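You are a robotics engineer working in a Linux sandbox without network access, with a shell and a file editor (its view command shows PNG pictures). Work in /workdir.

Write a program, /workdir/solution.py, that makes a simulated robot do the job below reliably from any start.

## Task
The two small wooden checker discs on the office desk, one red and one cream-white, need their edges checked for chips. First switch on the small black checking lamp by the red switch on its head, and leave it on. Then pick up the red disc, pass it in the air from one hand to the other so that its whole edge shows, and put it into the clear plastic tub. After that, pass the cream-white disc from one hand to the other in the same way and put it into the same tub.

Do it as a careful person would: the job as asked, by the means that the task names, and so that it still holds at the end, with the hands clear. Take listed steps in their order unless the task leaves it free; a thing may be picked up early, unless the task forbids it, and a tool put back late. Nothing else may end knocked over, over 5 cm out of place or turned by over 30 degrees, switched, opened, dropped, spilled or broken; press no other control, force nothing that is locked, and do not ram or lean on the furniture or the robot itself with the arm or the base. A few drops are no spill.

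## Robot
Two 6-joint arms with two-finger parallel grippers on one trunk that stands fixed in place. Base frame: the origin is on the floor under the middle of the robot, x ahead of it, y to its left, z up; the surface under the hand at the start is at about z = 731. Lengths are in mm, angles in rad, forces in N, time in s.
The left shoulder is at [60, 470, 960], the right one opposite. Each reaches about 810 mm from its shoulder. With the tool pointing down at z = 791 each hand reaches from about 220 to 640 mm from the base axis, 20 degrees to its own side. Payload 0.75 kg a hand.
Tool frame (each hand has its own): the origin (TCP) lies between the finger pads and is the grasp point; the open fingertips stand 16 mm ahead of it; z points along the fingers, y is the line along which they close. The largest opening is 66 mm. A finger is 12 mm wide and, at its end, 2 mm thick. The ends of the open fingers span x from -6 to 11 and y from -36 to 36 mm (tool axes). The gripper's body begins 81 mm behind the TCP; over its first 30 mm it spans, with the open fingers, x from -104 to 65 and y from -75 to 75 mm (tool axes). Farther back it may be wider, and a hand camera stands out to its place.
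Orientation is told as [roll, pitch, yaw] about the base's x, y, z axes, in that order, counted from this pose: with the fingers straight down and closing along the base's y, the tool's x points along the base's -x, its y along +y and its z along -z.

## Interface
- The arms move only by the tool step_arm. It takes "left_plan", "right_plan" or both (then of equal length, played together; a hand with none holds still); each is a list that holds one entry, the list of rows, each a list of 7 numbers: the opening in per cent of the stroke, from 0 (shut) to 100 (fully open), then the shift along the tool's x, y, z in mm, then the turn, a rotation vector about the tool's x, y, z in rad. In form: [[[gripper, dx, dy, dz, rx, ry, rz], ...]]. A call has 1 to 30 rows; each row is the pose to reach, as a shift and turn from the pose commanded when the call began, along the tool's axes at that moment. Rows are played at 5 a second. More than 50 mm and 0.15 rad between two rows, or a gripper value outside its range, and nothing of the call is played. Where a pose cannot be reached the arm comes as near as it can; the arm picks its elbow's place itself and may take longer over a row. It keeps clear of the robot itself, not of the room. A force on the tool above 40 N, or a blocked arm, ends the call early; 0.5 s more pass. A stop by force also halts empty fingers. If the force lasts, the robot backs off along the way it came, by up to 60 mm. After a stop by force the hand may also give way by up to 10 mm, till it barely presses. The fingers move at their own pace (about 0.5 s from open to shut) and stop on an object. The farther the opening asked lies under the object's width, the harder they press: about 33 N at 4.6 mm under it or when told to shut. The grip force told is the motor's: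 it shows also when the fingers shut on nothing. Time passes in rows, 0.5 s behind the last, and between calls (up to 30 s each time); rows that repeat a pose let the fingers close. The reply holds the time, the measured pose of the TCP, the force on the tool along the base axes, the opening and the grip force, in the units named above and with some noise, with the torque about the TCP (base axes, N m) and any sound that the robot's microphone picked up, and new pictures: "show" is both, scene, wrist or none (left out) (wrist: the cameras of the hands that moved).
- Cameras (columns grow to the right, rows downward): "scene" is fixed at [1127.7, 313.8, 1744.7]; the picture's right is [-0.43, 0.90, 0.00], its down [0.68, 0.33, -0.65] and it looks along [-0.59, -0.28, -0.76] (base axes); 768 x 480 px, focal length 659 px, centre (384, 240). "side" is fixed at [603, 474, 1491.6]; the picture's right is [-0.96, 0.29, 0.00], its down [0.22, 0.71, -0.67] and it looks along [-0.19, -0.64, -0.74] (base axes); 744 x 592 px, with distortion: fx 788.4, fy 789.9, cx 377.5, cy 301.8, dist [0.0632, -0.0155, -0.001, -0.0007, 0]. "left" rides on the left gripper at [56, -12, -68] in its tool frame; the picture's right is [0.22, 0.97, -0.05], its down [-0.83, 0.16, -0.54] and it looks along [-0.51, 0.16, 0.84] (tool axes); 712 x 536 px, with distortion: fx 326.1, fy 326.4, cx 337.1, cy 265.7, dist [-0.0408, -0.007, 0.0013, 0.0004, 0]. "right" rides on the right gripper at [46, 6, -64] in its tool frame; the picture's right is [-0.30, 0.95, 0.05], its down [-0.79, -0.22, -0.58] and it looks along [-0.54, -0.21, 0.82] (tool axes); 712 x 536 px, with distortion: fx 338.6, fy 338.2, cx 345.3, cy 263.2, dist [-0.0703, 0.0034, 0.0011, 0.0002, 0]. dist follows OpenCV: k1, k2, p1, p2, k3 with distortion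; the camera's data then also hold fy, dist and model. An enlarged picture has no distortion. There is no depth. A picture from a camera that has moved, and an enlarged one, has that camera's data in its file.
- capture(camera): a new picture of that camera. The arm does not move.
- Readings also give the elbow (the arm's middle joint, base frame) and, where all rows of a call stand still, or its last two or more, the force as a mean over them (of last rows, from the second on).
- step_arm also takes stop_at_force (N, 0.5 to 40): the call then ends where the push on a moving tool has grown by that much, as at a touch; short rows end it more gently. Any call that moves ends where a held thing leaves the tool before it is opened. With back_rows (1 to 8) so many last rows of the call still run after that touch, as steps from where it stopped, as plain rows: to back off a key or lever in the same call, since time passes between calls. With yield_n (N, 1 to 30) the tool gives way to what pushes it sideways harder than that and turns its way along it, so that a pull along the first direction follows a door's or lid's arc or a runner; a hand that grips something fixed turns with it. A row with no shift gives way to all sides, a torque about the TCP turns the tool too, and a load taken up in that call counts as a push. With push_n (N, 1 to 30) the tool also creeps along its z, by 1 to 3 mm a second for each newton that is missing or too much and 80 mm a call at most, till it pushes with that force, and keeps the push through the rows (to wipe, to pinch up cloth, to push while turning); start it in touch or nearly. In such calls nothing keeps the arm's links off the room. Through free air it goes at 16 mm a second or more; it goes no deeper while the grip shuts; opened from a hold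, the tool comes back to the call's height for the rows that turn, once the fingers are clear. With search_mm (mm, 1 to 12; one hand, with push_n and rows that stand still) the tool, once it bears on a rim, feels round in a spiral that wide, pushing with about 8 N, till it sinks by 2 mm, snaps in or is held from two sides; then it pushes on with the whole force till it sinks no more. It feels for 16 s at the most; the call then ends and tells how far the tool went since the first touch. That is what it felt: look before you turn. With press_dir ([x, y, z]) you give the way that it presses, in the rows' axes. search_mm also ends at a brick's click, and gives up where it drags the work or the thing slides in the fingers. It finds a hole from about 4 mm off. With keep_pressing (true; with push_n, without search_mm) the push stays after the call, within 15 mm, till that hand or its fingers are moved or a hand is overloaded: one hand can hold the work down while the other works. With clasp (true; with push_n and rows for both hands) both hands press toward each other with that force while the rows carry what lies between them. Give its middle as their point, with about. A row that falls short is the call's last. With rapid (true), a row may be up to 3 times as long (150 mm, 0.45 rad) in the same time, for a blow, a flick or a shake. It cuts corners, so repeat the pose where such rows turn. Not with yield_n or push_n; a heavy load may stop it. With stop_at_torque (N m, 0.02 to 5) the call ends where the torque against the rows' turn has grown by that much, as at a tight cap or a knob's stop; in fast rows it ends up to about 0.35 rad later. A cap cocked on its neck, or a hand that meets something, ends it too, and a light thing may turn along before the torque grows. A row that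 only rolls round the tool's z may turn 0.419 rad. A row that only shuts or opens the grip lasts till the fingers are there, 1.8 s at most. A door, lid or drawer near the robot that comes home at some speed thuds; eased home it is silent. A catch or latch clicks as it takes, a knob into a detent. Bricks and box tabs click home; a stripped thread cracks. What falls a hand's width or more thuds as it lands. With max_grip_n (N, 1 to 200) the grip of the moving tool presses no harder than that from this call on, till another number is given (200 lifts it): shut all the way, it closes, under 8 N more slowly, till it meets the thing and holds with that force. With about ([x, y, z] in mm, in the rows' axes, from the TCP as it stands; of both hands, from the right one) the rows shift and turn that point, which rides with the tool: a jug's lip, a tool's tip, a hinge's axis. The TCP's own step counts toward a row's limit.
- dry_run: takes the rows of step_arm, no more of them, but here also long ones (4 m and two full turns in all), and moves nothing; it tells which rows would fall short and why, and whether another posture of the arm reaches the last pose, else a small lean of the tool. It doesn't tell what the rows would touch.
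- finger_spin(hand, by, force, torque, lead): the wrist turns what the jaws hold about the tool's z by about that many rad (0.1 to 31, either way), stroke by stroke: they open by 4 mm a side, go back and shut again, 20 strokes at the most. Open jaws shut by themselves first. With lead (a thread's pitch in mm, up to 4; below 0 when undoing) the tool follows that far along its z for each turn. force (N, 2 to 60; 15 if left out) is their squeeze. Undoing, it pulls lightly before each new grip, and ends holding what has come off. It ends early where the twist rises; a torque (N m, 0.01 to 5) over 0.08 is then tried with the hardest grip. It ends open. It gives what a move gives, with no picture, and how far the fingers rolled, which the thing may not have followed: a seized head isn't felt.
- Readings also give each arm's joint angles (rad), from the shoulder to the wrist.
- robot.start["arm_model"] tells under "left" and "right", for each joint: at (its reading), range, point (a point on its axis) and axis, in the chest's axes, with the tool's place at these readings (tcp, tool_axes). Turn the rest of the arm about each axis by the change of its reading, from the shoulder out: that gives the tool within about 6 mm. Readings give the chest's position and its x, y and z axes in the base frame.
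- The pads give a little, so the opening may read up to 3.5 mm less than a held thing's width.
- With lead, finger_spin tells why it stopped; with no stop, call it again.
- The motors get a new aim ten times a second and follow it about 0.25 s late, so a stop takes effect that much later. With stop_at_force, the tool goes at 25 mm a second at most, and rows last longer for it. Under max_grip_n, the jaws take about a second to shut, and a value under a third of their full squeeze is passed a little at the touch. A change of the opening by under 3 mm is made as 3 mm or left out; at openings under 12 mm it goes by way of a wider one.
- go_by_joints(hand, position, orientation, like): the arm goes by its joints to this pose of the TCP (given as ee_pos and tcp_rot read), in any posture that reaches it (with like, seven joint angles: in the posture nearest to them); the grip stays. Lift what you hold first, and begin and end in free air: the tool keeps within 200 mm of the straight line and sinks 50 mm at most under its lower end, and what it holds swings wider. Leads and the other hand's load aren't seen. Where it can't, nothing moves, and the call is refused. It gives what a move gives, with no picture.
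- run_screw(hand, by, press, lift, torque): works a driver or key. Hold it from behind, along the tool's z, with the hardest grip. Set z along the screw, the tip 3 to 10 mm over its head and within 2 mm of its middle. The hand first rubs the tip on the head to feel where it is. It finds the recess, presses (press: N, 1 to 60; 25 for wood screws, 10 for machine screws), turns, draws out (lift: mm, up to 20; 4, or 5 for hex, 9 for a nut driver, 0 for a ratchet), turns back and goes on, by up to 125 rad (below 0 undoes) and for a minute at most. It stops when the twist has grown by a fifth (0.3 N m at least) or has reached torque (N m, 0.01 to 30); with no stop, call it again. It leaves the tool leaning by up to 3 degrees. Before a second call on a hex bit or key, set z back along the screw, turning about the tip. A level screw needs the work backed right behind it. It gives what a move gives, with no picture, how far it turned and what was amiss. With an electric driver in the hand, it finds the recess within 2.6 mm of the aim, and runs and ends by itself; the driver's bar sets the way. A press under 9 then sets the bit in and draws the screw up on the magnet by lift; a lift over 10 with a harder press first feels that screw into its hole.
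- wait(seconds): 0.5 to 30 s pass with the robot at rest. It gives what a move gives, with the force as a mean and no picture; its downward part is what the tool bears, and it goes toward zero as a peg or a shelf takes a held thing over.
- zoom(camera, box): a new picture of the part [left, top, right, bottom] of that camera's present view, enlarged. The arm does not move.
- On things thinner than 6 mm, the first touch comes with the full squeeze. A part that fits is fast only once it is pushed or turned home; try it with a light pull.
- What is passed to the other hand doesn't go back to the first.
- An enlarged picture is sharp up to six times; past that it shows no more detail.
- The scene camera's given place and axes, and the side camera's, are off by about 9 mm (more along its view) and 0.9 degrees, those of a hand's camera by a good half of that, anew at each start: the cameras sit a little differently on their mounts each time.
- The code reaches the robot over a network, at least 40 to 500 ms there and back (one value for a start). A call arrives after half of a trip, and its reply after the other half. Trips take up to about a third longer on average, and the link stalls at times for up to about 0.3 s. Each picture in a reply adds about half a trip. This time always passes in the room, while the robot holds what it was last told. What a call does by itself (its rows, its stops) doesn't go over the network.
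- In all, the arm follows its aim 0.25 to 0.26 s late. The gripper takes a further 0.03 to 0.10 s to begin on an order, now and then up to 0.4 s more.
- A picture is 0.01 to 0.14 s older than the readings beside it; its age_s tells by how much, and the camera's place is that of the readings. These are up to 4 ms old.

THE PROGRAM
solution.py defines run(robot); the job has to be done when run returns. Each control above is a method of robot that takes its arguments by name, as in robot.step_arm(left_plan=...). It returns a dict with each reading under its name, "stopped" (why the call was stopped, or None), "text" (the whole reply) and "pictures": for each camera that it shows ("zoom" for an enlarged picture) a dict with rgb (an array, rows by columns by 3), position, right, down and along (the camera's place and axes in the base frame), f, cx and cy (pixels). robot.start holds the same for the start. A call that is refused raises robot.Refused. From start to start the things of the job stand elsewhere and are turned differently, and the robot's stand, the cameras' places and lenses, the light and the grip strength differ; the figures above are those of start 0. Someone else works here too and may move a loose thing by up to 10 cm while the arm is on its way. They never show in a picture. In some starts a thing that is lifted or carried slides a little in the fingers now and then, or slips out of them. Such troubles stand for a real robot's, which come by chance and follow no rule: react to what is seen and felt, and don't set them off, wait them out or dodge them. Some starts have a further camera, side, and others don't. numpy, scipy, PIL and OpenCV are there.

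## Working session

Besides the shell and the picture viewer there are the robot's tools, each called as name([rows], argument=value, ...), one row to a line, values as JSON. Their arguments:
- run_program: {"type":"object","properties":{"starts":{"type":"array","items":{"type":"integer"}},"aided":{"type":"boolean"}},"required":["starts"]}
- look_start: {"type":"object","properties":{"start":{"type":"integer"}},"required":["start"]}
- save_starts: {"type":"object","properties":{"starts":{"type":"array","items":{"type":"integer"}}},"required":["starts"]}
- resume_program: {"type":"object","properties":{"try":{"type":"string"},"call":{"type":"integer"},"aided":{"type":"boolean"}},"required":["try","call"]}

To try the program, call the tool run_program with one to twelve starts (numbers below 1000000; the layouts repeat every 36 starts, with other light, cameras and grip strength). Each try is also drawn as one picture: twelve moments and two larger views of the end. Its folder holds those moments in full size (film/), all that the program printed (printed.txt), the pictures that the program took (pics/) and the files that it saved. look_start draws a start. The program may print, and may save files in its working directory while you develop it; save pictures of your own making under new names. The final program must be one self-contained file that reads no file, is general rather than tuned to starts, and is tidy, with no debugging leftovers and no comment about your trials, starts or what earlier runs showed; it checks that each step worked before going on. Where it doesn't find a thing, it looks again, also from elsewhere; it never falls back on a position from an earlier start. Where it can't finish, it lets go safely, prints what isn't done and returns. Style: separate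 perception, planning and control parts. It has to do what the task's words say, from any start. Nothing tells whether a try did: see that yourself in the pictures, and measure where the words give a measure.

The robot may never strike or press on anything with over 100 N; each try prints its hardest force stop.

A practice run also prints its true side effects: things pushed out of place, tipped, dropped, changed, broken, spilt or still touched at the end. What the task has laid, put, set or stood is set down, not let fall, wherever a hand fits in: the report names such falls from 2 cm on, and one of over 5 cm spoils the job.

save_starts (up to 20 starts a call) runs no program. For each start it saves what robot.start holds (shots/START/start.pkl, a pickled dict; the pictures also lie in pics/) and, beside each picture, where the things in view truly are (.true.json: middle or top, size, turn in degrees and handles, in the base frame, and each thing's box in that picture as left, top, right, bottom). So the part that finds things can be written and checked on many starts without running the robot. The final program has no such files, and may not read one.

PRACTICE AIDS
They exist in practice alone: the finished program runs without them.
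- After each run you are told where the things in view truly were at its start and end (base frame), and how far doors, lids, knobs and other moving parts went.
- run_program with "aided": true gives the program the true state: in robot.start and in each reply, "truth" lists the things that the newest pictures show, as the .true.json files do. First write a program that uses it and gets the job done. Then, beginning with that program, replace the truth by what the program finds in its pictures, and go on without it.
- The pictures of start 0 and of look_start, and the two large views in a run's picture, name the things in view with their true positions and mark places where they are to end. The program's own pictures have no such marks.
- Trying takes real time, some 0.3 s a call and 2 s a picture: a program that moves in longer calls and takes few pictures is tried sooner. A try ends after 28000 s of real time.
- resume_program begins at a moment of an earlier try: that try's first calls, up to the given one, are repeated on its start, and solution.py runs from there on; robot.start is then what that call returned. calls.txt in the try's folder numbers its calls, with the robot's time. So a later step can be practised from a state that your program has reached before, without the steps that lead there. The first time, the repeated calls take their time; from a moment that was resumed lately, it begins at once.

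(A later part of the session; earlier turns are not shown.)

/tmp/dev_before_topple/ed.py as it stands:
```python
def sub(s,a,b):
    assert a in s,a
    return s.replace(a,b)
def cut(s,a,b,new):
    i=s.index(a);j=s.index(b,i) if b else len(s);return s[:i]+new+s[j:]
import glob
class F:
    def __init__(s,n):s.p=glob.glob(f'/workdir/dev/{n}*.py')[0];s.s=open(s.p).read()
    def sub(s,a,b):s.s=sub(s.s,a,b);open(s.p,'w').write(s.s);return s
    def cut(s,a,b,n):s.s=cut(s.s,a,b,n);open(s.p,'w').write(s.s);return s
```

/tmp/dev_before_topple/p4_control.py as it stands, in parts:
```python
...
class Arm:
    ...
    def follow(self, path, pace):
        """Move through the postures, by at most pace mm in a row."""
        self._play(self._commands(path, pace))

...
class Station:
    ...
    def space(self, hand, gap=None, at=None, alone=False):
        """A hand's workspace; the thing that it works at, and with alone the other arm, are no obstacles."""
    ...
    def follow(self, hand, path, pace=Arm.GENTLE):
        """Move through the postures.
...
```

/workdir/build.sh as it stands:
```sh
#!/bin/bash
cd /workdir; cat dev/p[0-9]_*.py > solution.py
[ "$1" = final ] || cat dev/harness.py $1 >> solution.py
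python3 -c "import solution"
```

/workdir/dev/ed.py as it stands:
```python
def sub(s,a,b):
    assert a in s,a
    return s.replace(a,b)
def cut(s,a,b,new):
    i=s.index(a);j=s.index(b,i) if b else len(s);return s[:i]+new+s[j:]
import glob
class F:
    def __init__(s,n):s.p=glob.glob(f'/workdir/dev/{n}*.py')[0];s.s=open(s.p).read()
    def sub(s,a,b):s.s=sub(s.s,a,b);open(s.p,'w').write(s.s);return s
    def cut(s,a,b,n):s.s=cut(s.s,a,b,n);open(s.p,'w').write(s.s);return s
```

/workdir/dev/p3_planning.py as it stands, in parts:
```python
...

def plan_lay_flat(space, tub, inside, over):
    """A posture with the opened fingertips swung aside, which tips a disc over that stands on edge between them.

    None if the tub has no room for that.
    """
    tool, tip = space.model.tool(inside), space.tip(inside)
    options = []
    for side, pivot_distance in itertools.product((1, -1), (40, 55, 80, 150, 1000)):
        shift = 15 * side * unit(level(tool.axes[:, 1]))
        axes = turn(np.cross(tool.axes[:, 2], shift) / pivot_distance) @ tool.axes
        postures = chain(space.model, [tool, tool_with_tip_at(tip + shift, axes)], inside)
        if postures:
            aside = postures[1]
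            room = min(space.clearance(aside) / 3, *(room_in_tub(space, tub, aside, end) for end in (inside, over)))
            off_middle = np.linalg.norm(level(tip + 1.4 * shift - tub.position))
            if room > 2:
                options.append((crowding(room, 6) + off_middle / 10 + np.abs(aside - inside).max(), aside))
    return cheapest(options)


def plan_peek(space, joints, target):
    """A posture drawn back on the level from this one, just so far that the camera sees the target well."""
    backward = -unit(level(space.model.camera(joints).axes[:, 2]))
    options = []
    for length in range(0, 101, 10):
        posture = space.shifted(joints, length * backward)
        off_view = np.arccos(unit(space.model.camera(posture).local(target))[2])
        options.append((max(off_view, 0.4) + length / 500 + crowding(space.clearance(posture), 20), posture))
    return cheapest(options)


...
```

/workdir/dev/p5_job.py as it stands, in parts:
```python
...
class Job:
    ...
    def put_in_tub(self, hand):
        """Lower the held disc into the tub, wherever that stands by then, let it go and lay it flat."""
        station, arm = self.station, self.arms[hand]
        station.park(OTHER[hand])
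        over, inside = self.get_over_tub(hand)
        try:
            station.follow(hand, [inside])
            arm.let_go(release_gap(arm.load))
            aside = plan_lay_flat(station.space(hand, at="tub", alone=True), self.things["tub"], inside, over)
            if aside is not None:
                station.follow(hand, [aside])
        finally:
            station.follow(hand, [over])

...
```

resume_program(try="runs/028_start28829", call=75)

```text
start 28829: the program ran to its end; ended at 171 s after 0 calls; force stops 0; side effects: checker is still touched; picture: runs/029_start28829/film.png
truly, at the start (base frame, mm): bill lamp switch middle [562.0, -137.0, 877.0], turned to -25.0 degrees (shut -25.0, open 25.0); checker middle [398.0, -177.0, 736.0], turned -176.0 degrees; clear deli tub middle [609.0, 78.0, 765.0], turned 61.0 degrees; checker middle [492.0, -48.0, 736.0], turned -60.0 degrees; top right spares cabinet drawer middle [514.0, -710.0, 979.0], slid to 0.0 (shut 0.0, open 125.0); second right spares cabinet drawer middle [514.0, -710.0, 906.0], slid to 0.0 (shut 0.0, open 125.0); third right spares cabinet drawer middle [514.0, -710.0, 833.0], slid to 0.0 (shut 0.0, open 125.0); fire extinguisher middle [243.0, -970.0, 1311.0], turned -139.0 degrees; top third spares cabinet drawer middle [586.0, -646.0, 979.0], slid to 0.0 (shut 0.0, open 125.0); second third spares cabinet drawer middle [586.0, -646.0, 906.0], slid to 0.0 (shut 0.0, open 125.0); bottom right spares cabinet drawer middle [514.0, -710.0, 760.0], slid to 0.0 (shut 0.0, open 125.0); third third spares cabinet drawer middle [586.0, -646.0, 833.0], slid to 0.0 (shut 0.0, open 125.0); top second spares cabinet drawer middle [659.0, -582.0, 979.0], slid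 to 0.0 (shut 0.0, open 125.0); bottom third spares cabinet drawer middle [586.0, -646.0, 760.0], slid to 0.0 (shut 0.0, open 125.0); second second spares cabinet drawer middle [659.0, -582.0, 906.0], slid to 0.0 (shut 0.0, open 125.0); third second spares cabinet drawer middle [659.0, -582.0, 833.0], slid to 0.0 (shut 0.0, open 125.0)
truly, at the end (base frame, mm): bill lamp switch middle [562.0, -137.0, 889.0], turned to 25.0 degrees (shut -25.0, open 25.0); checker middle [421.0, -92.0, 816.0], turned -107.0 degrees; clear deli tub middle [609.0, 78.0, 765.0], turned 61.0 degrees; checker middle [492.0, -48.0, 736.0], turned -60.0 degrees; top office desk drawer middle [355.0, -378.0, 600.0], slid to 0.0 (shut 0.0, open 525.0); desk phone zero key middle [807.0, 13.0, 769.0], slid to -0.0 (shut 0.0, open 2.0); desk phone nine key middle [830.0, -3.0, 775.0], slid to -0.0 (shut 0.0, open 2.0)
truly, parts that move: bill lamp switch turns from -25 (shut) to 25 (open) degrees: -25 at the start, -25 to 25 on the way, 25 at the end; top right spares cabinet drawer slides from 0 (shut) to 125 (open) mm: 0 at the start, 0 to 0 on the way, 0 at the end; second right spares cabinet drawer slides from 0 (shut) to 125 (open) mm: 0 at the start, 0 to 0 on the way, 0 at the end; third right spares cabinet drawer slides from 0 (shut) to 125 (open) mm: 0 at the start, 0 to 0 on the way, 0 at the end; top third spares cabinet drawer slides from 0 (shut) to 125 (open) mm: 0 at the start, 0 to 0 on the way, 0 at the end; second third spares cabinet drawer slides from 0 (shut) to 125 (open) mm: 0 at the start, 0 to 0 on the way, 0 at the end; bottom right spares cabinet drawer slides from 0 (shut) to 125 (open) mm: 0 at the start, 0 to 0 on the way, 0 at the end; third third spares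 cabinet drawer slides from 0 (shut) to 125 (open) mm: 0 at the start, 0 to 0 on the way, 0 at the end
clock: 171.1
left_ee_pos: [423.4, -77.6, 832.4]
left_tcp_rot: [1.157, -0.066, -3.093]
left_contact_force: [-11.7, 11.4, 4.8]
left_ft_torque: [0.21, -0.13, 0.28]
clock: 171.1
left_ee_pos: [423.4, -77.6, 832.4]
left_tcp_rot: [1.157, -0.066, -3.093]
left_contact_force: [-11.7, 11.4, 4.8]
left_ft_torque: [0.21, -0.13, 0.28]
left_finger_gap: 8.4
left_gripper_force: 32.7
left_joint angles: [0.792, 0.916, 0.0, 1.311, -1.431, -0.689, -0.471]
left_elbow: [252.9, 274.9, 1095.0]
right_ee_pos: [342.9, -247.3, 984.8]
right_tcp_rot: [-0.628, -0.824, 1.454]
right_contact_force: [13.3, 5.1, -0.3]
right_ft_torque: [0.22, 0.04, 0.18]
right_finger_gap: 48.4
right_gripper_force: 0.1
right_joint angles: [0.661, -0.382, 0.0, 2.539, -1.154, -0.01, 0.648]
right_elbow: [15.1, -504.9, 1261.2]
right hand out of reach, approached as far as the arm can: row 11 (row 11: the arm can't take that pose from this posture; short by 10.0 mm and 0.052 rad)
right joints allow a turn about the tool's z of: [4.014, -5.585]
chest position: [-0.1, -0.0, 960.1]
chest axes: [[1.0, 0.0, 0.0
```

```bash
cd /workdir && python3 - <<'EOF'
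exec(open('dev/ed.py').read())
F('p3').cut('def plan_lay_flat', 'def plan_peek', '')
F('p5').sub('''            aside = plan_lay_flat(station.space(hand, at="tub", alone=True), self.things["tub"], inside, over)
            if aside is not None:
                station.follow(hand, [aside])
''','').sub('''wherever that stands by then, let it go and lay it flat.''','''wherever that stands by then, and let it go.''')
EOF
./build.sh; diff -r /tmp/dev_before_topple dev | grep -v x5; cat dev/p0_geometry.py
```

```text
diff -r /tmp/dev_before_topple/p3_planning.py dev/p3_planning.py
327a328,334
> def room_in_tub(space, tub, start, goal):
>     """The hand's least distance from the tub's wall between two postures."""
>     hand = space.hand_spheres
>     passing = np.vstack([space.model.tool(joints).place(hand.centres) for joints in np.linspace(start, goal, 11)])
>     return (tub.distance(passing).reshape(-1, len(hand.radii)) - hand.radii).min()
> 
> 
331,332c338
<     Between them, shoulder and elbow turn the same way. In the second the disc leans, and the fingers leave
<     along its faces, so that it tends to end lying flat.
---
>     Between them, shoulder and elbow turn the same way.
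334,335c340
<     azimuth, hand = bearing(space.hand, tub.position), space.hand_spheres
<     shoulder = SHOULDER[space.hand] + space.model.shift
---
>     azimuth, shoulder = bearing(space.hand, tub.position), SHOULDER[space.hand] + space.model.shift
349,356c354,358
<         tools = [space.model.tool(joints) for joints in np.linspace(*postures, 11)]
<         passing = np.array([tool.place(hand.centres) for tool in tools])
<         wall = (tub.distance(passing.reshape(-1, 3)).reshape(len(tools), -1) - hand.radii).min()
<         beside = min((other.distance(passing[-1]).min() for other in contents), default=np.inf)
<         normal, way_out = tools[-1].axes @ load.normal, unit(tools[-2].position - tools[-1].position)
<         stays_on_edge = max(0.0, 1 - abs(normal[2]) / 0.42, min(1.0, np.sign(normal[2]) * normal @ way_out / 0.35))
<         return (fall_cost(values[5]) + 2.6 * stays_on_edge
<                 + 2 * crowding(wall, 6) + crowding(beside, 4) + crowding(min(map(space.clearance, postures)), 15)
---
>         lowered = space.model.tool(postures[1]).place(space.hand_spheres.centres)
>         beside = min((other.distance(lowered).min() for other in contents), default=np.inf)
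>         wall, around = room_in_tub(space, tub, *postures), min(map(space.clearance, postures))
>         return (fall_cost(values[5]) + np.hypot(*values[3:5]) / 15
>                 + 2 * crowding(wall, 6) + crowding(beside, 4) + crowding(around, 15)
"""Switch on the checking lamp, then pass each checker disc from hand to hand and put it into the tub.

The parts, in order: geometry, models, perception, planning, control and the job itself.
Lengths are in mm and angles in rad.
"""
import itertools
from collections import namedtuple
from contextlib import suppress
from functools import partial

import cv2
import numpy as np
from scipy.ndimage import map_coordinates
from scipy.optimize import differential_evolution
from scipy.spatial import ConvexHull
from scipy.spatial.distance import cdist
from scipy.spatial.transform import Rotation


class StepFailed(Exception):
    """A step of the job did not work."""


# ======================================================================================
# Geometry
# ======================================================================================

UP = np.array([0.0, 0.0, 1.0])


def unit(v):
    return v / (np.linalg.norm(v, axis=-1, keepdims=True) + 1e-12)


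def heading(v):
    return np.arctan2(v[1], v[0])


def level(v):
    return np.array([v[0], v[1], 0.0])


def turn(rotation_vector):
    return cv2.Rodrigues(np.asarray(rotation_vector, float))[0]


def turn_vector(axes):
    return Rotation.from_matrix(axes).as_rotvec()


def about_y(angle):
    c, s = np.cos(angle), np.sin(angle)
    return np.array([[c, 0, s], [0, 1, 0], [-s, 0, c]])


def about_z(angle):
    c, s = np.cos(angle), np.sin(angle)
    return np.array([[c, -s, 0], [s, c, 0], [0, 0, 1]])


def ring(radius, z, count=32):
    angles = np.arange(count) * 2 * np.pi / count
    return np.c_[radius * np.cos(angles), radius * np.sin(angles), np.full(count, z)]


def corners(x, y, z):
    return np.array(list(itertools.product(x, y, z)), float)


class Pose:
    """A position and the three axes (as columns) of a frame."""

    def __init__(self, position, axes=np.eye(3)):
        self.position = np.asarray(position, float)
        self.axes = axes

    def __matmul__(self, other):
        return Pose(self.place(other.position), self.axes @ other.axes)

    def inverse(self):
        return Pose(-self.position @ self.axes, self.axes.T)

    def place(self, local_points):
        return np.asarray(local_points) @ self.axes.T + self.position

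    def local(self, points):
        return (np.asarray(points) - self.position) @ self.axes

    def shifted(self, shift):
        return Pose(self.position + shift, self.axes)

    def toward(self, other, share):
        """The pose that lies this share of the way to the other one."""
        axes = self.axes @ turn(share * turn_vector(self.axes.T @ other.axes))
        return Pose(self.position + share * (other.position - self.position), axes)


class Convex:
    """A convex body, as the planes that bound it."""

    def __init__(self, points):
        planes = np.unique(ConvexHull(points).equations.round(6), axis=0)
        self.normals, self.offsets = planes[:, :3], planes[:, 3]

    def hides(self, eye, points):
        """Which of the points lie in or behind the body, seen from the eye."""
        outside = self.normals @ eye + self.offsets
        rate = (points - eye) @ self.normals.T + 1e-9
        crossing = -outside / rate
        enter = np.where(rate < 0, crossing, 0).max(axis=1)
        leave = np.where(rate > 0, crossing, 1).min(axis=1)
        return np.maximum(enter, 0) < np.minimum(leave, 1)


def box_distance(points, x, y, z):
    low, high = np.array([x, y, z], float).T
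    beyond = np.maximum(low - points, points - high)
    return np.linalg.norm(np.maximum(beyond, 0), axis=-1) + np.minimum(beyond.max(axis=-1), 0)


class Block:
    """A box with these extents along the axes of a frame."""

    def __init__(self, x, y, z, pose=Pose(np.zeros(3))):
        self.extent, self.pose = (x, y, z), pose

    def points(self):
        return self.pose.place(corners(*self.extent))

    def distance(self, points):
        return box_distance(self.pose.local(points), *self.extent)


class Spheres:
    """A body that a set of spheres covers."""

    def __init__(self, centres, radii):
        self.centres, self.radii = centres, radii

    def distance(self, points):
        return (cdist(points, self.centres) - self.radii).min(axis=1)


def robust_fit(residuals, guess, prior, spread, widths):
    """Least squares with a Gaussian prior; at each step, residuals beyond that width count less."""
    x = np.array(guess, float)
    spread = np.asarray(spread, float)
    for width in widths:
        r = residuals(x)
        slopes = np.array([(residuals(x + step) - r) * 1e3 for step in np.diag(spread * 1e-3)])
        weighted = slopes / (1 + (r / width) ** 2)
        x -= spread * np.linalg.solve(weighted @ slopes.T + np.eye(len(x)), weighted @ r + (x - prior) / spread)
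    return x


# ======================================================================================
# Models of the robot and of the things
# ======================================================================================

COLOURS = ("red", "white")
HANDS = ("left", "right")
OTHER = {"left": "right", "right": "left"}
SHOULDER = {"left": np.array([59.9, 470.0, 960.0]), "right": np.array([59.9, -470.0, 960.0])}
MIRROR = {"left": np.array([-1, 1, 1, -1, 1, -1]), "right": np.ones(6)}
UPPER_ARM = np.array([59.55, 0.0, 300.0])
FOREARM = 300.0
WRIST_TO_TCP = 199.8
STRAIGHT_ELBOW = np.arctan2(UPPER_ARM[0], UPPER_ARM[2])
JOINT_MIN = np.array([-2.9, -1.6, STRAIGHT_ELBOW + 0.22, -2.95, -1.75, -2.95])
JOINT_MAX = np.array([2.9, 1.21, 2.9, 2.95, 2.1, 2.95])
POINTING_DOWN = np.diag([-1.0, 1.0, -1.0])
FULL_GAP = 66.0
FINGERTIP = np.array([3.2, 0.0, 15.6])
TIP_HALF_WIDTH = 4.75
NOMINAL_DESK_Z = 731.0
TRUNK = (Block((-250, 185), (-600, 600), (700, 835)),
         Spheres(corners([60], (-470, 470), (850, 890, 960)), np.tile([100, 90, 65], 2)))


def arm_links(hand, joints):
    """Elbow, wrist and tool pose of the ideal arm."""
    q = joints * MIRROR[hand]
    waist = about_z(q[0])
    elbow = SHOULDER[hand] + waist @ about_y(q[1]) @ UPPER_ARM
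    forearm = waist @ about_y(q[1] + q[2])
    wrist = elbow + forearm[:, 2] * FOREARM
    axes = forearm @ about_z(q[3]) @ about_y(q[4]) @ about_z(q[5])
    return elbow, wrist, Pose(wrist + axes[:, 2] * WRIST_TO_TCP, axes)


def ideal_tool(hand, joints):
    return arm_links(hand, joints)[2]


def allowed(joints, slack=0.0):
    """Whether the joints are in their ranges and the wrist is well away from the waist's axis."""
    wrist_reach = (about_y(joints[1]) @ UPPER_ARM)[0] + FOREARM * np.sin(joints[1] + joints[2])
    return (joints > JOINT_MIN - slack).all() and (joints < JOINT_MAX + slack).all() and wrist_reach > 150 - 600 * slack


def ideal_joints(hand, tool):
    """The ideal arm's postures (elbow up, wrist either way) for a tool pose; none if out of reach."""
    wrist = tool.place([0, 0, -WRIST_TO_TCP]) - SHOULDER[hand]
    span, upper = np.linalg.norm(wrist), np.linalg.norm(UPPER_ARM)
    if not 100 < span < upper + FOREARM:
        return []
    waist = heading(wrist)
    shoulder = (np.arctan2(np.hypot(wrist[0], wrist[1]), wrist[2]) - STRAIGHT_ELBOW
                - np.arccos((upper ** 2 + span ** 2 - FOREARM ** 2) / (2 * upper * span)))
    elbow = STRAIGHT_ELBOW + np.arccos((span ** 2 - upper ** 2 - FOREARM ** 2) / (2 * upper * FOREARM))
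    m = (about_z(waist) @ about_y(shoulder + elbow)).T @ tool.axes
    bend = np.arccos(np.clip(m[2, 2], -1, 1))
    return [MIRROR[hand] * [waist, shoulder, elbow, np.arctan2(s * m[1, 2], s * m[0, 2]),
                            s * bend, np.arctan2(s * m[2, 1], -s * m[2, 0])] for s in (1, -1)]


def tool_axes(azimuth, tilt, roll=0.0):
    """Fingers tilted from straight down toward the azimuth; without roll the camera is underneath."""
    return about_z(azimuth) @ about_y(np.pi - tilt) @ about_z(roll)


def tool_with_tip_at(point, axes):
    return Pose(point - axes @ FINGERTIP, axes)


def finger_section(gap, side, depth):
    """A finger's corners at this depth behind its tip: inner and outer on the camera's side, then opposite."""
    near = FINGERTIP[0] + TIP_HALF_WIDTH + 0.2 * depth + 0.6 * np.clip(depth - 42, 0, 20)
    far = FINGERTIP[0] - TIP_HALF_WIDTH - 0.362 * depth
    inner = gap / 2 - 0.3 + 0.099 * depth
    outer = gap / 2 + 2.2 + 0.437 * min(depth, 55)
    z = FINGERTIP[2] - depth
    return np.array([[x, side * y, z] for x in (near, far) for y in (inner, outer)])


def finger_bodies(tool, gap):
    return [Convex(tool.place(np.vstack([finger_section(gap, side, depth) for depth in depths])))
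            for side in (1, -1) for depths in ((0, 42), (42, 62, 95))]


class Disc:
    """A checker; its frame lies in its middle, with z along its axis."""

    RADIUS = 16.3
    THICKNESS = 9.0

    def __init__(self, colour, pose, radius=RADIUS):
        self.colour, self.pose, self.radius = colour, pose, radius
        self.position, self.normal = pose.position, pose.axes[:, 2]

    def at(self, pose):
        return Disc(self.colour, pose, self.radius)

    def points(self, count=32):
        return self.pose.place(np.vstack([ring(self.radius, side * self.THICKNESS / 2, count) for side in (1, -1)]))

    def distance(self, points):
        p = self.pose.local(points)
        flat = np.c_[np.hypot(p[:, 0], p[:, 1]), np.zeros(len(p)), p[:, 2]]
        return box_distance(flat, (-self.radius, self.radius), (-99, 99), (-self.THICKNESS / 2, self.THICKNESS / 2))


class Tub:
    """The tub, a hollow cone; its position is the middle of its foot."""

    def __init__(self, position, scale=1.02):
        self.position, self.scale = np.asarray(position, float), scale
        self.rim_radius, self.foot_radius, self.height = 51.8 * scale, 42.0 * scale, 65.8 * scale
        self.floor_z = self.position[2] + 4.5

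    def rim(self, count=48):
        return self.position + ring(self.rim_radius, self.height, count)

    def foot(self, count=48):
        return self.position + ring(self.foot_radius, 0.0, count)

    def contains(self, point):
        return np.linalg.norm(level(point - self.position)) < self.foot_radius

    def distance(self, points):
        """Distance from the wall."""
        p = points - self.position
        section = np.c_[np.hypot(p[:, 0], p[:, 1]) - self.foot_radius + 1.5, p[:, 2]]
        wall = np.array([self.rim_radius - self.foot_radius, self.height])
        share = np.clip(section @ wall / (wall @ wall), 0, 1)
        return np.linalg.norm(section - share[:, None] * wall, axis=1) - 1.5


class Lamp:
    """The checking lamp; its frame lies in the switch's pivot, with x out of the head's face and z up."""

    PIVOT_HEIGHT = 152.0
    BASE = ((-75, 92), (-164, 28), (-152, -133))
    BACK = ((-75, -55), (-164, 28), (-152, 0))
    HEAD = ((-75, 0), (-164, 28), (-24, 18))
    LEVER = ((5.0, 29.0), (-7.0, 7.0), (-3.5, 3.5))
    OFF, ON = np.radians(-25), np.radians(25)

    def __init__(self, pivot, facing, lever_angle=OFF):
        self.pose = Pose(pivot, about_z(facing))
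        self.position, self.facing, self.lever_angle = self.pose.position, facing, lever_angle
        self.parts = [Block(*extent, self.pose) for extent in (self.BASE, self.BACK, self.HEAD)]
        self.lever = Block(*self.LEVER, self.pose @ Pose(np.zeros(3), about_y(-lever_angle)))

    def lever_points(self):
        """The lever's red part, a box with rounded edges."""
        box = corners(*self.LEVER)
        inward = 1.2 * np.sign(box.mean(axis=0) - box)
        return self.lever.pose.place(np.vstack([box + inward * (1 - axis) for axis in np.eye(3)]))

    def distance(self, points):
        return np.min([block.distance(points) for block in (*self.parts, self.lever)], axis=0)


class Level:
    """All that lies below a height."""

    def __init__(self, z):
        self.z = z

    def distance(self, points):
        return points[:, 2] - self.z


class ArmModel:
    """Where a tool and its camera truly are at given joint readings.

    The errors are the joints' offsets, a shift of the whole arm, and a shift and a turn of the camera on its mount.
    """

    SPREAD = np.r_[0.025, 0.01, 0.012, 0.04, 0.04, 0.045, 18, 10, 8, 5, 4, 6, 0.006, 0.006, 0.006]

    def __init__(self, hand, given_mount, errors=np.zeros(15)):
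        self.hand, self.given_mount, self.errors = hand, given_mount, errors
        self.offsets, self.shift = errors[:6], errors[6:9]
        self.mount = Pose(given_mount.position + errors[9:12], turn(errors[12:]) @ given_mount.axes)

    def with_errors(self, errors):
        return ArmModel(self.hand, self.given_mount, errors)

    def links(self, joints):
        elbow, wrist, tool = arm_links(self.hand, joints + self.offsets)
        return elbow + self.shift, wrist + self.shift, tool.shifted(self.shift)

    def tool(self, joints):
        return self.links(joints)[2]

    def camera(self, joints):
        return self.tool(joints) @ self.mount

    def joints(self, tool, near=np.zeros(6)):
        """The readings that put the tool there, nearest to the given ones; None if out of reach."""
        postures = [q - self.offsets for q in ideal_joints(self.hand, tool.shifted(-self.shift))]
        return min(filter(allowed, postures), key=lambda q: np.abs(q - near).sum(), default=None)
```

```bash
cd /workdir && cat dev/p1_vision.py
```

```text
# ======================================================================================
# Perception: pictures and outlines
# ======================================================================================

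def redness(rgb):
    return (rgb[..., 0] - np.maximum(rgb[..., 1], rgb[..., 2])) / (rgb[..., 0] + 15)


def any_change(rgb):
    """Layers of which at least one falls at any edge, be it one of brightness or of hue."""
    red, green, blue = np.moveaxis(np.log(rgb + 25), -1, 0)
    layers = np.stack([blue, 3 * (red - green), 3 * (green - blue)])
    return np.concatenate([layers, -layers])


FEATURES = {
    "any": any_change,
    "red": lambda rgb: (rgb[..., 0] - 1.5 * rgb[..., 1]) / 150,
    "white": lambda rgb: np.stack([np.log(np.clip(rgb[..., 1], 50, 200) + 10), (rgb[..., 1] - rgb[..., 2]) / 50]),
    "dark": lambda rgb: (0.4 * rgb[..., 2] - 1.4 * rgb[..., 0]) / 110,
    "milky": lambda rgb: np.stack([np.log(rgb[..., 2] + 30), 4 * np.log((rgb[..., 1] + 20) / (rgb[..., 0] + 20))]),
    "neutral": lambda rgb: 3 * (rgb[..., 2] - rgb[..., 0]) / (rgb[..., 2] + rgb[..., 0] + 30),
}


def given_pose(picture):
    axes = np.array([picture["right"], picture["down"], picture["along"]]).T
    return Pose(picture["position"], Rotation.from_matrix(axes).as_matrix())


class View:
    """A picture with its camera; from a hand's camera also with that arm's joints and finger gap."""

    def __init__(self, picture, hand=None, joints=None, gap=None):
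        self.rgb = np.ascontiguousarray(picture["rgb"], np.uint8)
        self.pose = given_pose(picture)
        self.focal = np.array([picture["f"], picture.get("fy", picture["f"])], float)
        self.centre = np.array([picture["cx"], picture["cy"]], float) - 0.5
        self.distortion = np.array(picture.get("dist", np.zeros(5)), float)
        self.size = np.array(self.rgb.shape[1::-1])
        self.hand, self.joints, self.gap = hand, joints, gap
        self.occluders = []
        self._features = {}

    def project(self, points, pose=None):
        """Pixels of the points; those far outside the field of view land far outside the picture."""
        p = (pose or self.pose).local(points)
        depth = np.maximum(p[..., 2], 1e-3)
        x, y = p[..., 0] / depth, p[..., 1] / depth
        k1, k2, p1, p2, k3 = self.distortion
        r2 = np.minimum(x * x + y * y, 3.5)
        radial = 1 + r2 * (k1 + r2 * (k2 + r2 * k3)) + (r2 < 3.5) * 2 * (p1 * y + p2 * x)
        bent = np.stack([x * radial + p2 * r2, y * radial + p1 * r2], axis=-1)
        return np.clip(bent * self.focal + self.centre, -1e4, 1e4)

    def local_rays(self, pixels):
        flat = ((np.asarray(pixels, float) - self.centre) / self.focal).reshape(-1, 1, 2)
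        flat = cv2.undistortPointsIter(flat, np.eye(3), self.distortion, None, None, (cv2.TERM_CRITERIA_COUNT, 20, 0))
        return unit(np.c_[flat.reshape(-1, 2), np.ones(len(flat))])

    def on_level(self, pixel, z):
        """The point at this height that the pixel shows; None if the ray does not get there."""
        return self.on_level_along(self.local_rays(pixel)[0], z)

    def on_level_along(self, local_ray, z):
        ray = self.pose.axes @ local_ray
        length = (z - self.pose.position[2]) / (ray[2] + 1e-9)
        return self.pose.position + ray * length if 20 < length < 3000 else None

    def inside(self, pixels, border=3):
        return ((pixels > border) & (pixels < self.size - 1 - border)).all(axis=-1)

    def shows(self, points, occluders=()):
        seen = self.inside(self.project(points))
        for body in [*self.occluders, *occluders]:
            seen &= ~body.hides(self.pose.position, points)
        return seen

    def pixels_per_mm(self, point):
        return self.focal[0] / max(self.pose.local(point)[2], 1.0)

    def feature(self, name):
        if name not in self._features:
            self._features[name] = FEATURES[name](cv2.GaussianBlur(self.rgb.astype(np.float32), (0, 0), 0.8))
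        return self._features[name]


def sample(image, pixels):
    return map_coordinates(image, [pixels[..., 1], pixels[..., 0]], order=1, mode="nearest")


def contrast(image, pixels, normals, reach=1.5):
    """How much higher the image is just inside an outline than just outside it; of several layers, the most."""
    if image.ndim == 3:
        return np.max([contrast(layer, pixels, normals, reach) for layer in image], axis=0)
    return sample(image, pixels - reach * normals) - sample(image, pixels + reach * normals)


def find_edges(image, pixels, normals, reach):
    """The steepest fall of the image along each outward normal: its offset in pixels and its height."""
    offsets = np.arange(-reach, reach + 0.01, 0.25)
    steps = contrast(image, pixels[:, None] + offsets[:, None] * normals[:, None], normals[:, None], 1.0)
    best = (steps * (1 - 0.3 * (offsets / reach) ** 2)).argmax(axis=1)
    return offsets[best], steps[np.arange(len(best)), best]


class Outline:
    """Even samples of the visible outline of a convex body in a view."""

    COUNT = 48

    def __init__(self, view, points, occluders=()):
        projected = view.project(points)
        hull = cv2.convexHull(projected.astype(np.float32), returnPoints=False).ravel()
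        sides = projected[np.roll(hull, -1)] - projected[hull]
        lengths = np.linalg.norm(sides, axis=1) + 1e-9
        along = (np.arange(self.COUNT) + 0.5) / self.COUNT * lengths.sum()
        side = np.searchsorted(lengths.cumsum(), along)
        rest = (lengths.cumsum()[side] - along) / lengths[side]
        mix = np.zeros((self.COUNT, len(points)))
        mix[np.arange(self.COUNT), hull[side]] += rest
        mix[np.arange(self.COUNT), np.roll(hull, -1)[side]] += 1 - rest
        seen = view.shows(mix @ points, occluders) & (view.pose.local(points)[:, 2].min() > 15)
        self.view, self.mix = view, mix[seen]
        self.pixels = view.project(self.mix @ points)
        self.normals = unit(np.c_[sides[side, 1], -sides[side, 0]])[seen]

    def lock(self, feature, reach, least):
        """Keep the samples that have an edge of at least this height within reach, and move them onto it."""
        if len(self.mix):
            offsets, heights = find_edges(self.view.feature(feature), self.pixels, self.normals, reach)
            found = (heights > least) & (np.abs(offsets) < reach)
            self.pixels = (self.pixels + offsets[:, None] * self.normals)[found]
            self.mix, self.normals = self.mix[found], self.normals[found]
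        return self

    def misfit(self, points):
        return ((self.view.project(self.mix @ points) - self.pixels) * self.normals).sum(axis=1)


OutlineFit = namedtuple("OutlineFit", "values visible matched")


def fit_outlines(views, bodies, guess, spread, feature, least, reaches, occluders=()):
    """Adjust the values until the convex bodies(values) lie on the edges in the views.

    The reaches (mm) narrow the search for edges. The result also tells which share of the outlines was in view,
    and which share of that lies on an edge.
    """
    values = np.array(guess, float)
    for reach in reaches:
        outlines = [(index, Outline(view, body, occluders).lock(
                        feature, np.clip(reach * view.pixels_per_mm(body.mean(axis=0)), 2, 30), least))
                    for view in views for index, body in enumerate(bodies(values))]

        def misfit(trial, outlines=outlines):
            placed = bodies(trial)
            return np.concatenate([outline.misfit(placed[index]) for index, outline in outlines])

        values = robust_fit(misfit, values, guess, spread, (2 + 2 * reach, 1 + reach / 2, 1))
    outlines = [(body, Outline(view, body, occluders)) for view in views for body in bodies(values)]
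    visible = sum(len(outline.mix) for _, outline in outlines)
    matched = sum(len(outline.lock(feature, 1.25 + 0.5 * outline.view.pixels_per_mm(body.mean(axis=0)), least).mix)
                  for body, outline in outlines)
    return OutlineFit(values, visible / (Outline.COUNT * len(outlines)), matched / max(visible, 1))


# ======================================================================================
# Perception: calibration of the arms from their own pictures
# ======================================================================================

def finger_edges():
    """Points on the outline of the open fingers as their camera sees it, and the outline's directions there."""
    points, directions = [], []
    for side in (1, -1):
        tip = finger_section(FULL_GAP, side, 0)
        back, belly = finger_section(FULL_GAP, side, 35)[1], finger_section(FULL_GAP, side, 50)[2]
        for start, end, count in ((tip[2], tip[0], 6), (tip[1], back, 12), (belly, tip[2], 12)):
            points += [start + share * (end - start) for share in np.linspace(0.12, 0.88, count)]
            directions += [side * unit(end - start)] * count
    return np.array(points), np.array(directions)


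class FingerSighting:
    """Where a hand's camera sees its open fingers, which fixes the camera's place on the hand."""

    def __init__(self, views, model):
        self.view, self.model = views[0], model
        self.points, self.directions = finger_edges()
        self.image = np.min([view.feature("dark") for view in views], axis=0)
        steps = np.arange(-18.0, 19.0, 3.0)
        seeds = sorted((np.r_[shift, 0, 0, 0] for shift in corners(steps, steps[1:-1], steps)),
                       key=lambda values: self._edge_strength(values, (5, 14)))
        self.values = self._refined(max(map(self._refined, seeds[-24:]),
                                        key=lambda values: self._edge_strength(values, (2, 5))))

    def misfit(self, mount):
        return ((self.view.project(self.points, mount) - self.pixels) * self.normals).sum(axis=1)[self.found]

    def _mount(self, values):
        return self.model.with_errors(np.r_[np.zeros(9), values]).mount

    def _outline(self, values):
        pixels = self.view.project(self.points, self._mount(values))
        along = unit(self.view.project(self.points + 0.1 * self.directions, self._mount(values)) - pixels)
        return pixels, np.c_[along[:, 1], -along[:, 0]]

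    def _edge_strength(self, values, reaches):
        pixels, normals = self._outline(values)
        return sum(np.clip(contrast(self.image, pixels, normals, reach), 0, 0.5).sum() for reach in reaches)

    def _refined(self, values):
        """Lock onto the edges near the outline that these errors of the mount give, and fit the errors to them."""
        for reach in (14, 7, 3):
            pixels, self.normals = self._outline(values)
            offsets, heights = find_edges(self.image, pixels, self.normals, reach)
            self.pixels = pixels + offsets[:, None] * self.normals
            self.found = (heights > 0.07) & self.view.inside(self.pixels)
            values = robust_fit(lambda trial: self.misfit(self._mount(trial)), values, np.zeros(6),
                                ArmModel.SPREAD[9:], (reach, reach / 3, 1))
        return values


class GrainMarks:
    """Recognisable spots of the desk's wood grain in a view, found in a plan of the desk at a pixel per mm."""

    HALF_SIDE = 300

    def __init__(self, view, middle, desk_z):
        self.view = view
        span = np.arange(-self.HALF_SIDE, self.HALF_SIDE, dtype=float)
        x, y = np.meshgrid(middle[0] + span, middle[1] + span)
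        pixels = view.project(np.dstack([x, y, np.full_like(x, desk_z)])).astype(np.float32)
        blur = max(0.7, 0.45 * view.focal[0] / max(view.pose.position[2] - desk_z, 60))
        plan = cv2.remap(cv2.GaussianBlur(view.rgb, (0, 0), blur), pixels, None, cv2.INTER_LINEAR).astype(np.float32)
        warm = ((plan[..., 0] > 1.08 * plan[..., 2]) & (plan[..., 0] > 45)).astype(np.uint8)
        mask = cv2.erode(cv2.morphologyEx(warm, cv2.MORPH_CLOSE, np.ones((5, 5))), np.ones((13, 13)))
        light = np.log(plan.sum(axis=2) + 10)
        grain = np.clip((light - cv2.GaussianBlur(light, (0, 0), 8)) * 700 + 128, 0, 255).astype(np.uint8)
        spots, self.descriptors = cv2.SIFT_create(2500, contrastThreshold=0.01, edgeThreshold=15).detectAndCompute(
            grain, mask)
        points = np.array([[*(spot.pt + middle[:2] - self.HALF_SIDE), desk_z] for spot in spots]).reshape(-1, 3)
        seen = view.shows(points)
        self.rays = unit(view.pose.local(points[seen]))
        self.descriptors = self.descriptors[seen] if len(spots) else None

    def on_desk(self, desk_z):
        rays = self.rays @ self.view.pose.axes.T
        return self.view.pose.position[:2] + rays[:, :2] * (desk_z - self.view.pose.position[2]) / rays[:, 2:]

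    def shared_with(self, other, desk_z, slack):
        """Indices (own, other's) of up to 30 spots that both views show, no more than slack apart on the desk."""
        if min(len(self.rays), len(other.rays)) < 15:
            return [], []
        pairs = np.array([(best.queryIdx, best.trainIdx)
                          for best, second in cv2.BFMatcher().knnMatch(self.descriptors, other.descriptors, k=2)
                          if best.distance < 0.8 * second.distance], int).reshape(-1, 2)
        here, there = self.on_desk(desk_z)[pairs[:, 0]], other.on_desk(desk_z)[pairs[:, 1]]
        near = np.linalg.norm(here - there, axis=1) < slack
        if near.sum() < 12:
            return [], []
        _, agree = cv2.findHomography(here[near], there[near], cv2.RANSAC, 1.5)
        pairs = pairs[near][agree.ravel() > 0]
        if len(pairs) < 12:
            return [], []
        return pairs[::len(pairs) // 30 + 1].T


class Calibration:
    """Finds both arms' errors and the desk's height by making all hand views of the wood grain agree."""

    def __init__(self, given_mounts):
        self.models = {hand: ArmModel(hand, given_mounts[hand]) for hand in HANDS}
        self.desk_z = NOMINAL_DESK_Z
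        self.fingers, self.marks, self.links = {}, [], []

    def place(self, view):
        """Give a hand view the camera's true pose and the fingers that stand in its way."""
        model = self.models[view.hand]
        view.pose = model.camera(view.joints)
        view.occluders = finger_bodies(model.tool(view.joints).shifted(-unit(view.pose.axes[:, 1])), view.gap - 1)
        return view

    def survey(self, views, middle):
        """Calibrate from views with open fingers; tells for each hand how many matched spots bear the result out."""
        for hand in HANDS:
            own = [view for view in views if view.hand == hand]
            self.fingers[hand] = FingerSighting(own, self.models[hand])
            self.models[hand] = self.models[hand].with_errors(np.r_[np.zeros(9), self.fingers[hand].values])
        self.marks = [GrainMarks(self.place(view), middle, self.desk_z) for view in views]
        for slack, widths in ((110, (40, 20, 10, 5, 3, 2, 1, 1)), (8, (3, 3, 2, 2, 1, 1))):
            self.links = []
            for first, second in itertools.combinations(range(len(views)), 2):
                self._link(second, first, slack)
            self._solve(widths)
        return {hand: self._support(hand) for hand in HANDS}

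    def bare_desk(self):
        """The middle of the stretch of bare desk that the survey saw."""
        spots = [self.marks[link[0]].view.on_level_along(np.array(link[2:5]), self.desk_z) for link in self.links]
        return np.median([spot for spot in spots if spot is not None], axis=0)

    def _link(self, first, second, slack):
        own, others = self.marks[first].shared_with(self.marks[second], self.desk_z, slack)
        self.links += [(first, second, *self.marks[first].rays[a], *self.marks[second].rays[b])
                       for a, b in zip(own, others)]

    def _link_misfit(self, links, models, desk_z):
        """By how much (about in pixels) the second view of each spot misses where the first one puts it."""
        cameras = [models[marks.view.hand].camera(marks.view.joints) for marks in self.marks]
        eyes, axes = np.array([c.position for c in cameras]), np.array([c.axes for c in cameras])
        first, second = links[:, 0].astype(int), links[:, 1].astype(int)
        rays = np.einsum("nij,nj->ni", axes[first], links[:, 2:5])
        spots = eyes[first] + rays * ((desk_z - eyes[first, 2]) / rays[:, 2])[:, None]
        return 300 * (unit(spots - eyes[second]) - np.einsum("nij,nj->ni", axes[second], links[:, 5:8]))

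    def _support(self, hand):
        links = np.array([link for link in self.links
                          if hand in (self.marks[link[0]].view.hand, self.marks[link[1]].view.hand)]).reshape(-1, 8)
        return int((np.linalg.norm(self._link_misfit(links, self.models, self.desk_z), axis=1) < 1.5).sum())

    def _solve(self, widths):
        links = np.array(self.links).reshape(-1, 8)

        def unpack(values):
            return {hand: self.models[hand].with_errors(errors)
                    for hand, errors in zip(HANDS, values[:-1].reshape(2, -1))}, values[-1]

        def misfit(values):
            models, desk_z = unpack(values)
            parts = [0.5 * self._link_misfit(links, models, desk_z).ravel()]
            for hand, sighting in self.fingers.items():
                joints = sighting.view.joints
                parts.append(sighting.misfit(models[hand].mount))
                parts.append((models[hand].tool(joints).position - ideal_tool(hand, joints).position) / 5)
            return np.concatenate(parts)

        guess = np.r_[self.models["left"].errors, self.models["right"].errors, self.desk_z]
        prior = np.r_[np.zeros(len(guess) - 1), NOMINAL_DESK_Z]
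        spread = np.r_[ArmModel.SPREAD, ArmModel.SPREAD, 10]
        models, self.desk_z = unpack(robust_fit(misfit, guess, prior, spread, widths))
        self.models.update(models)
        for marks in self.marks:
            self.place(marks.view)
```

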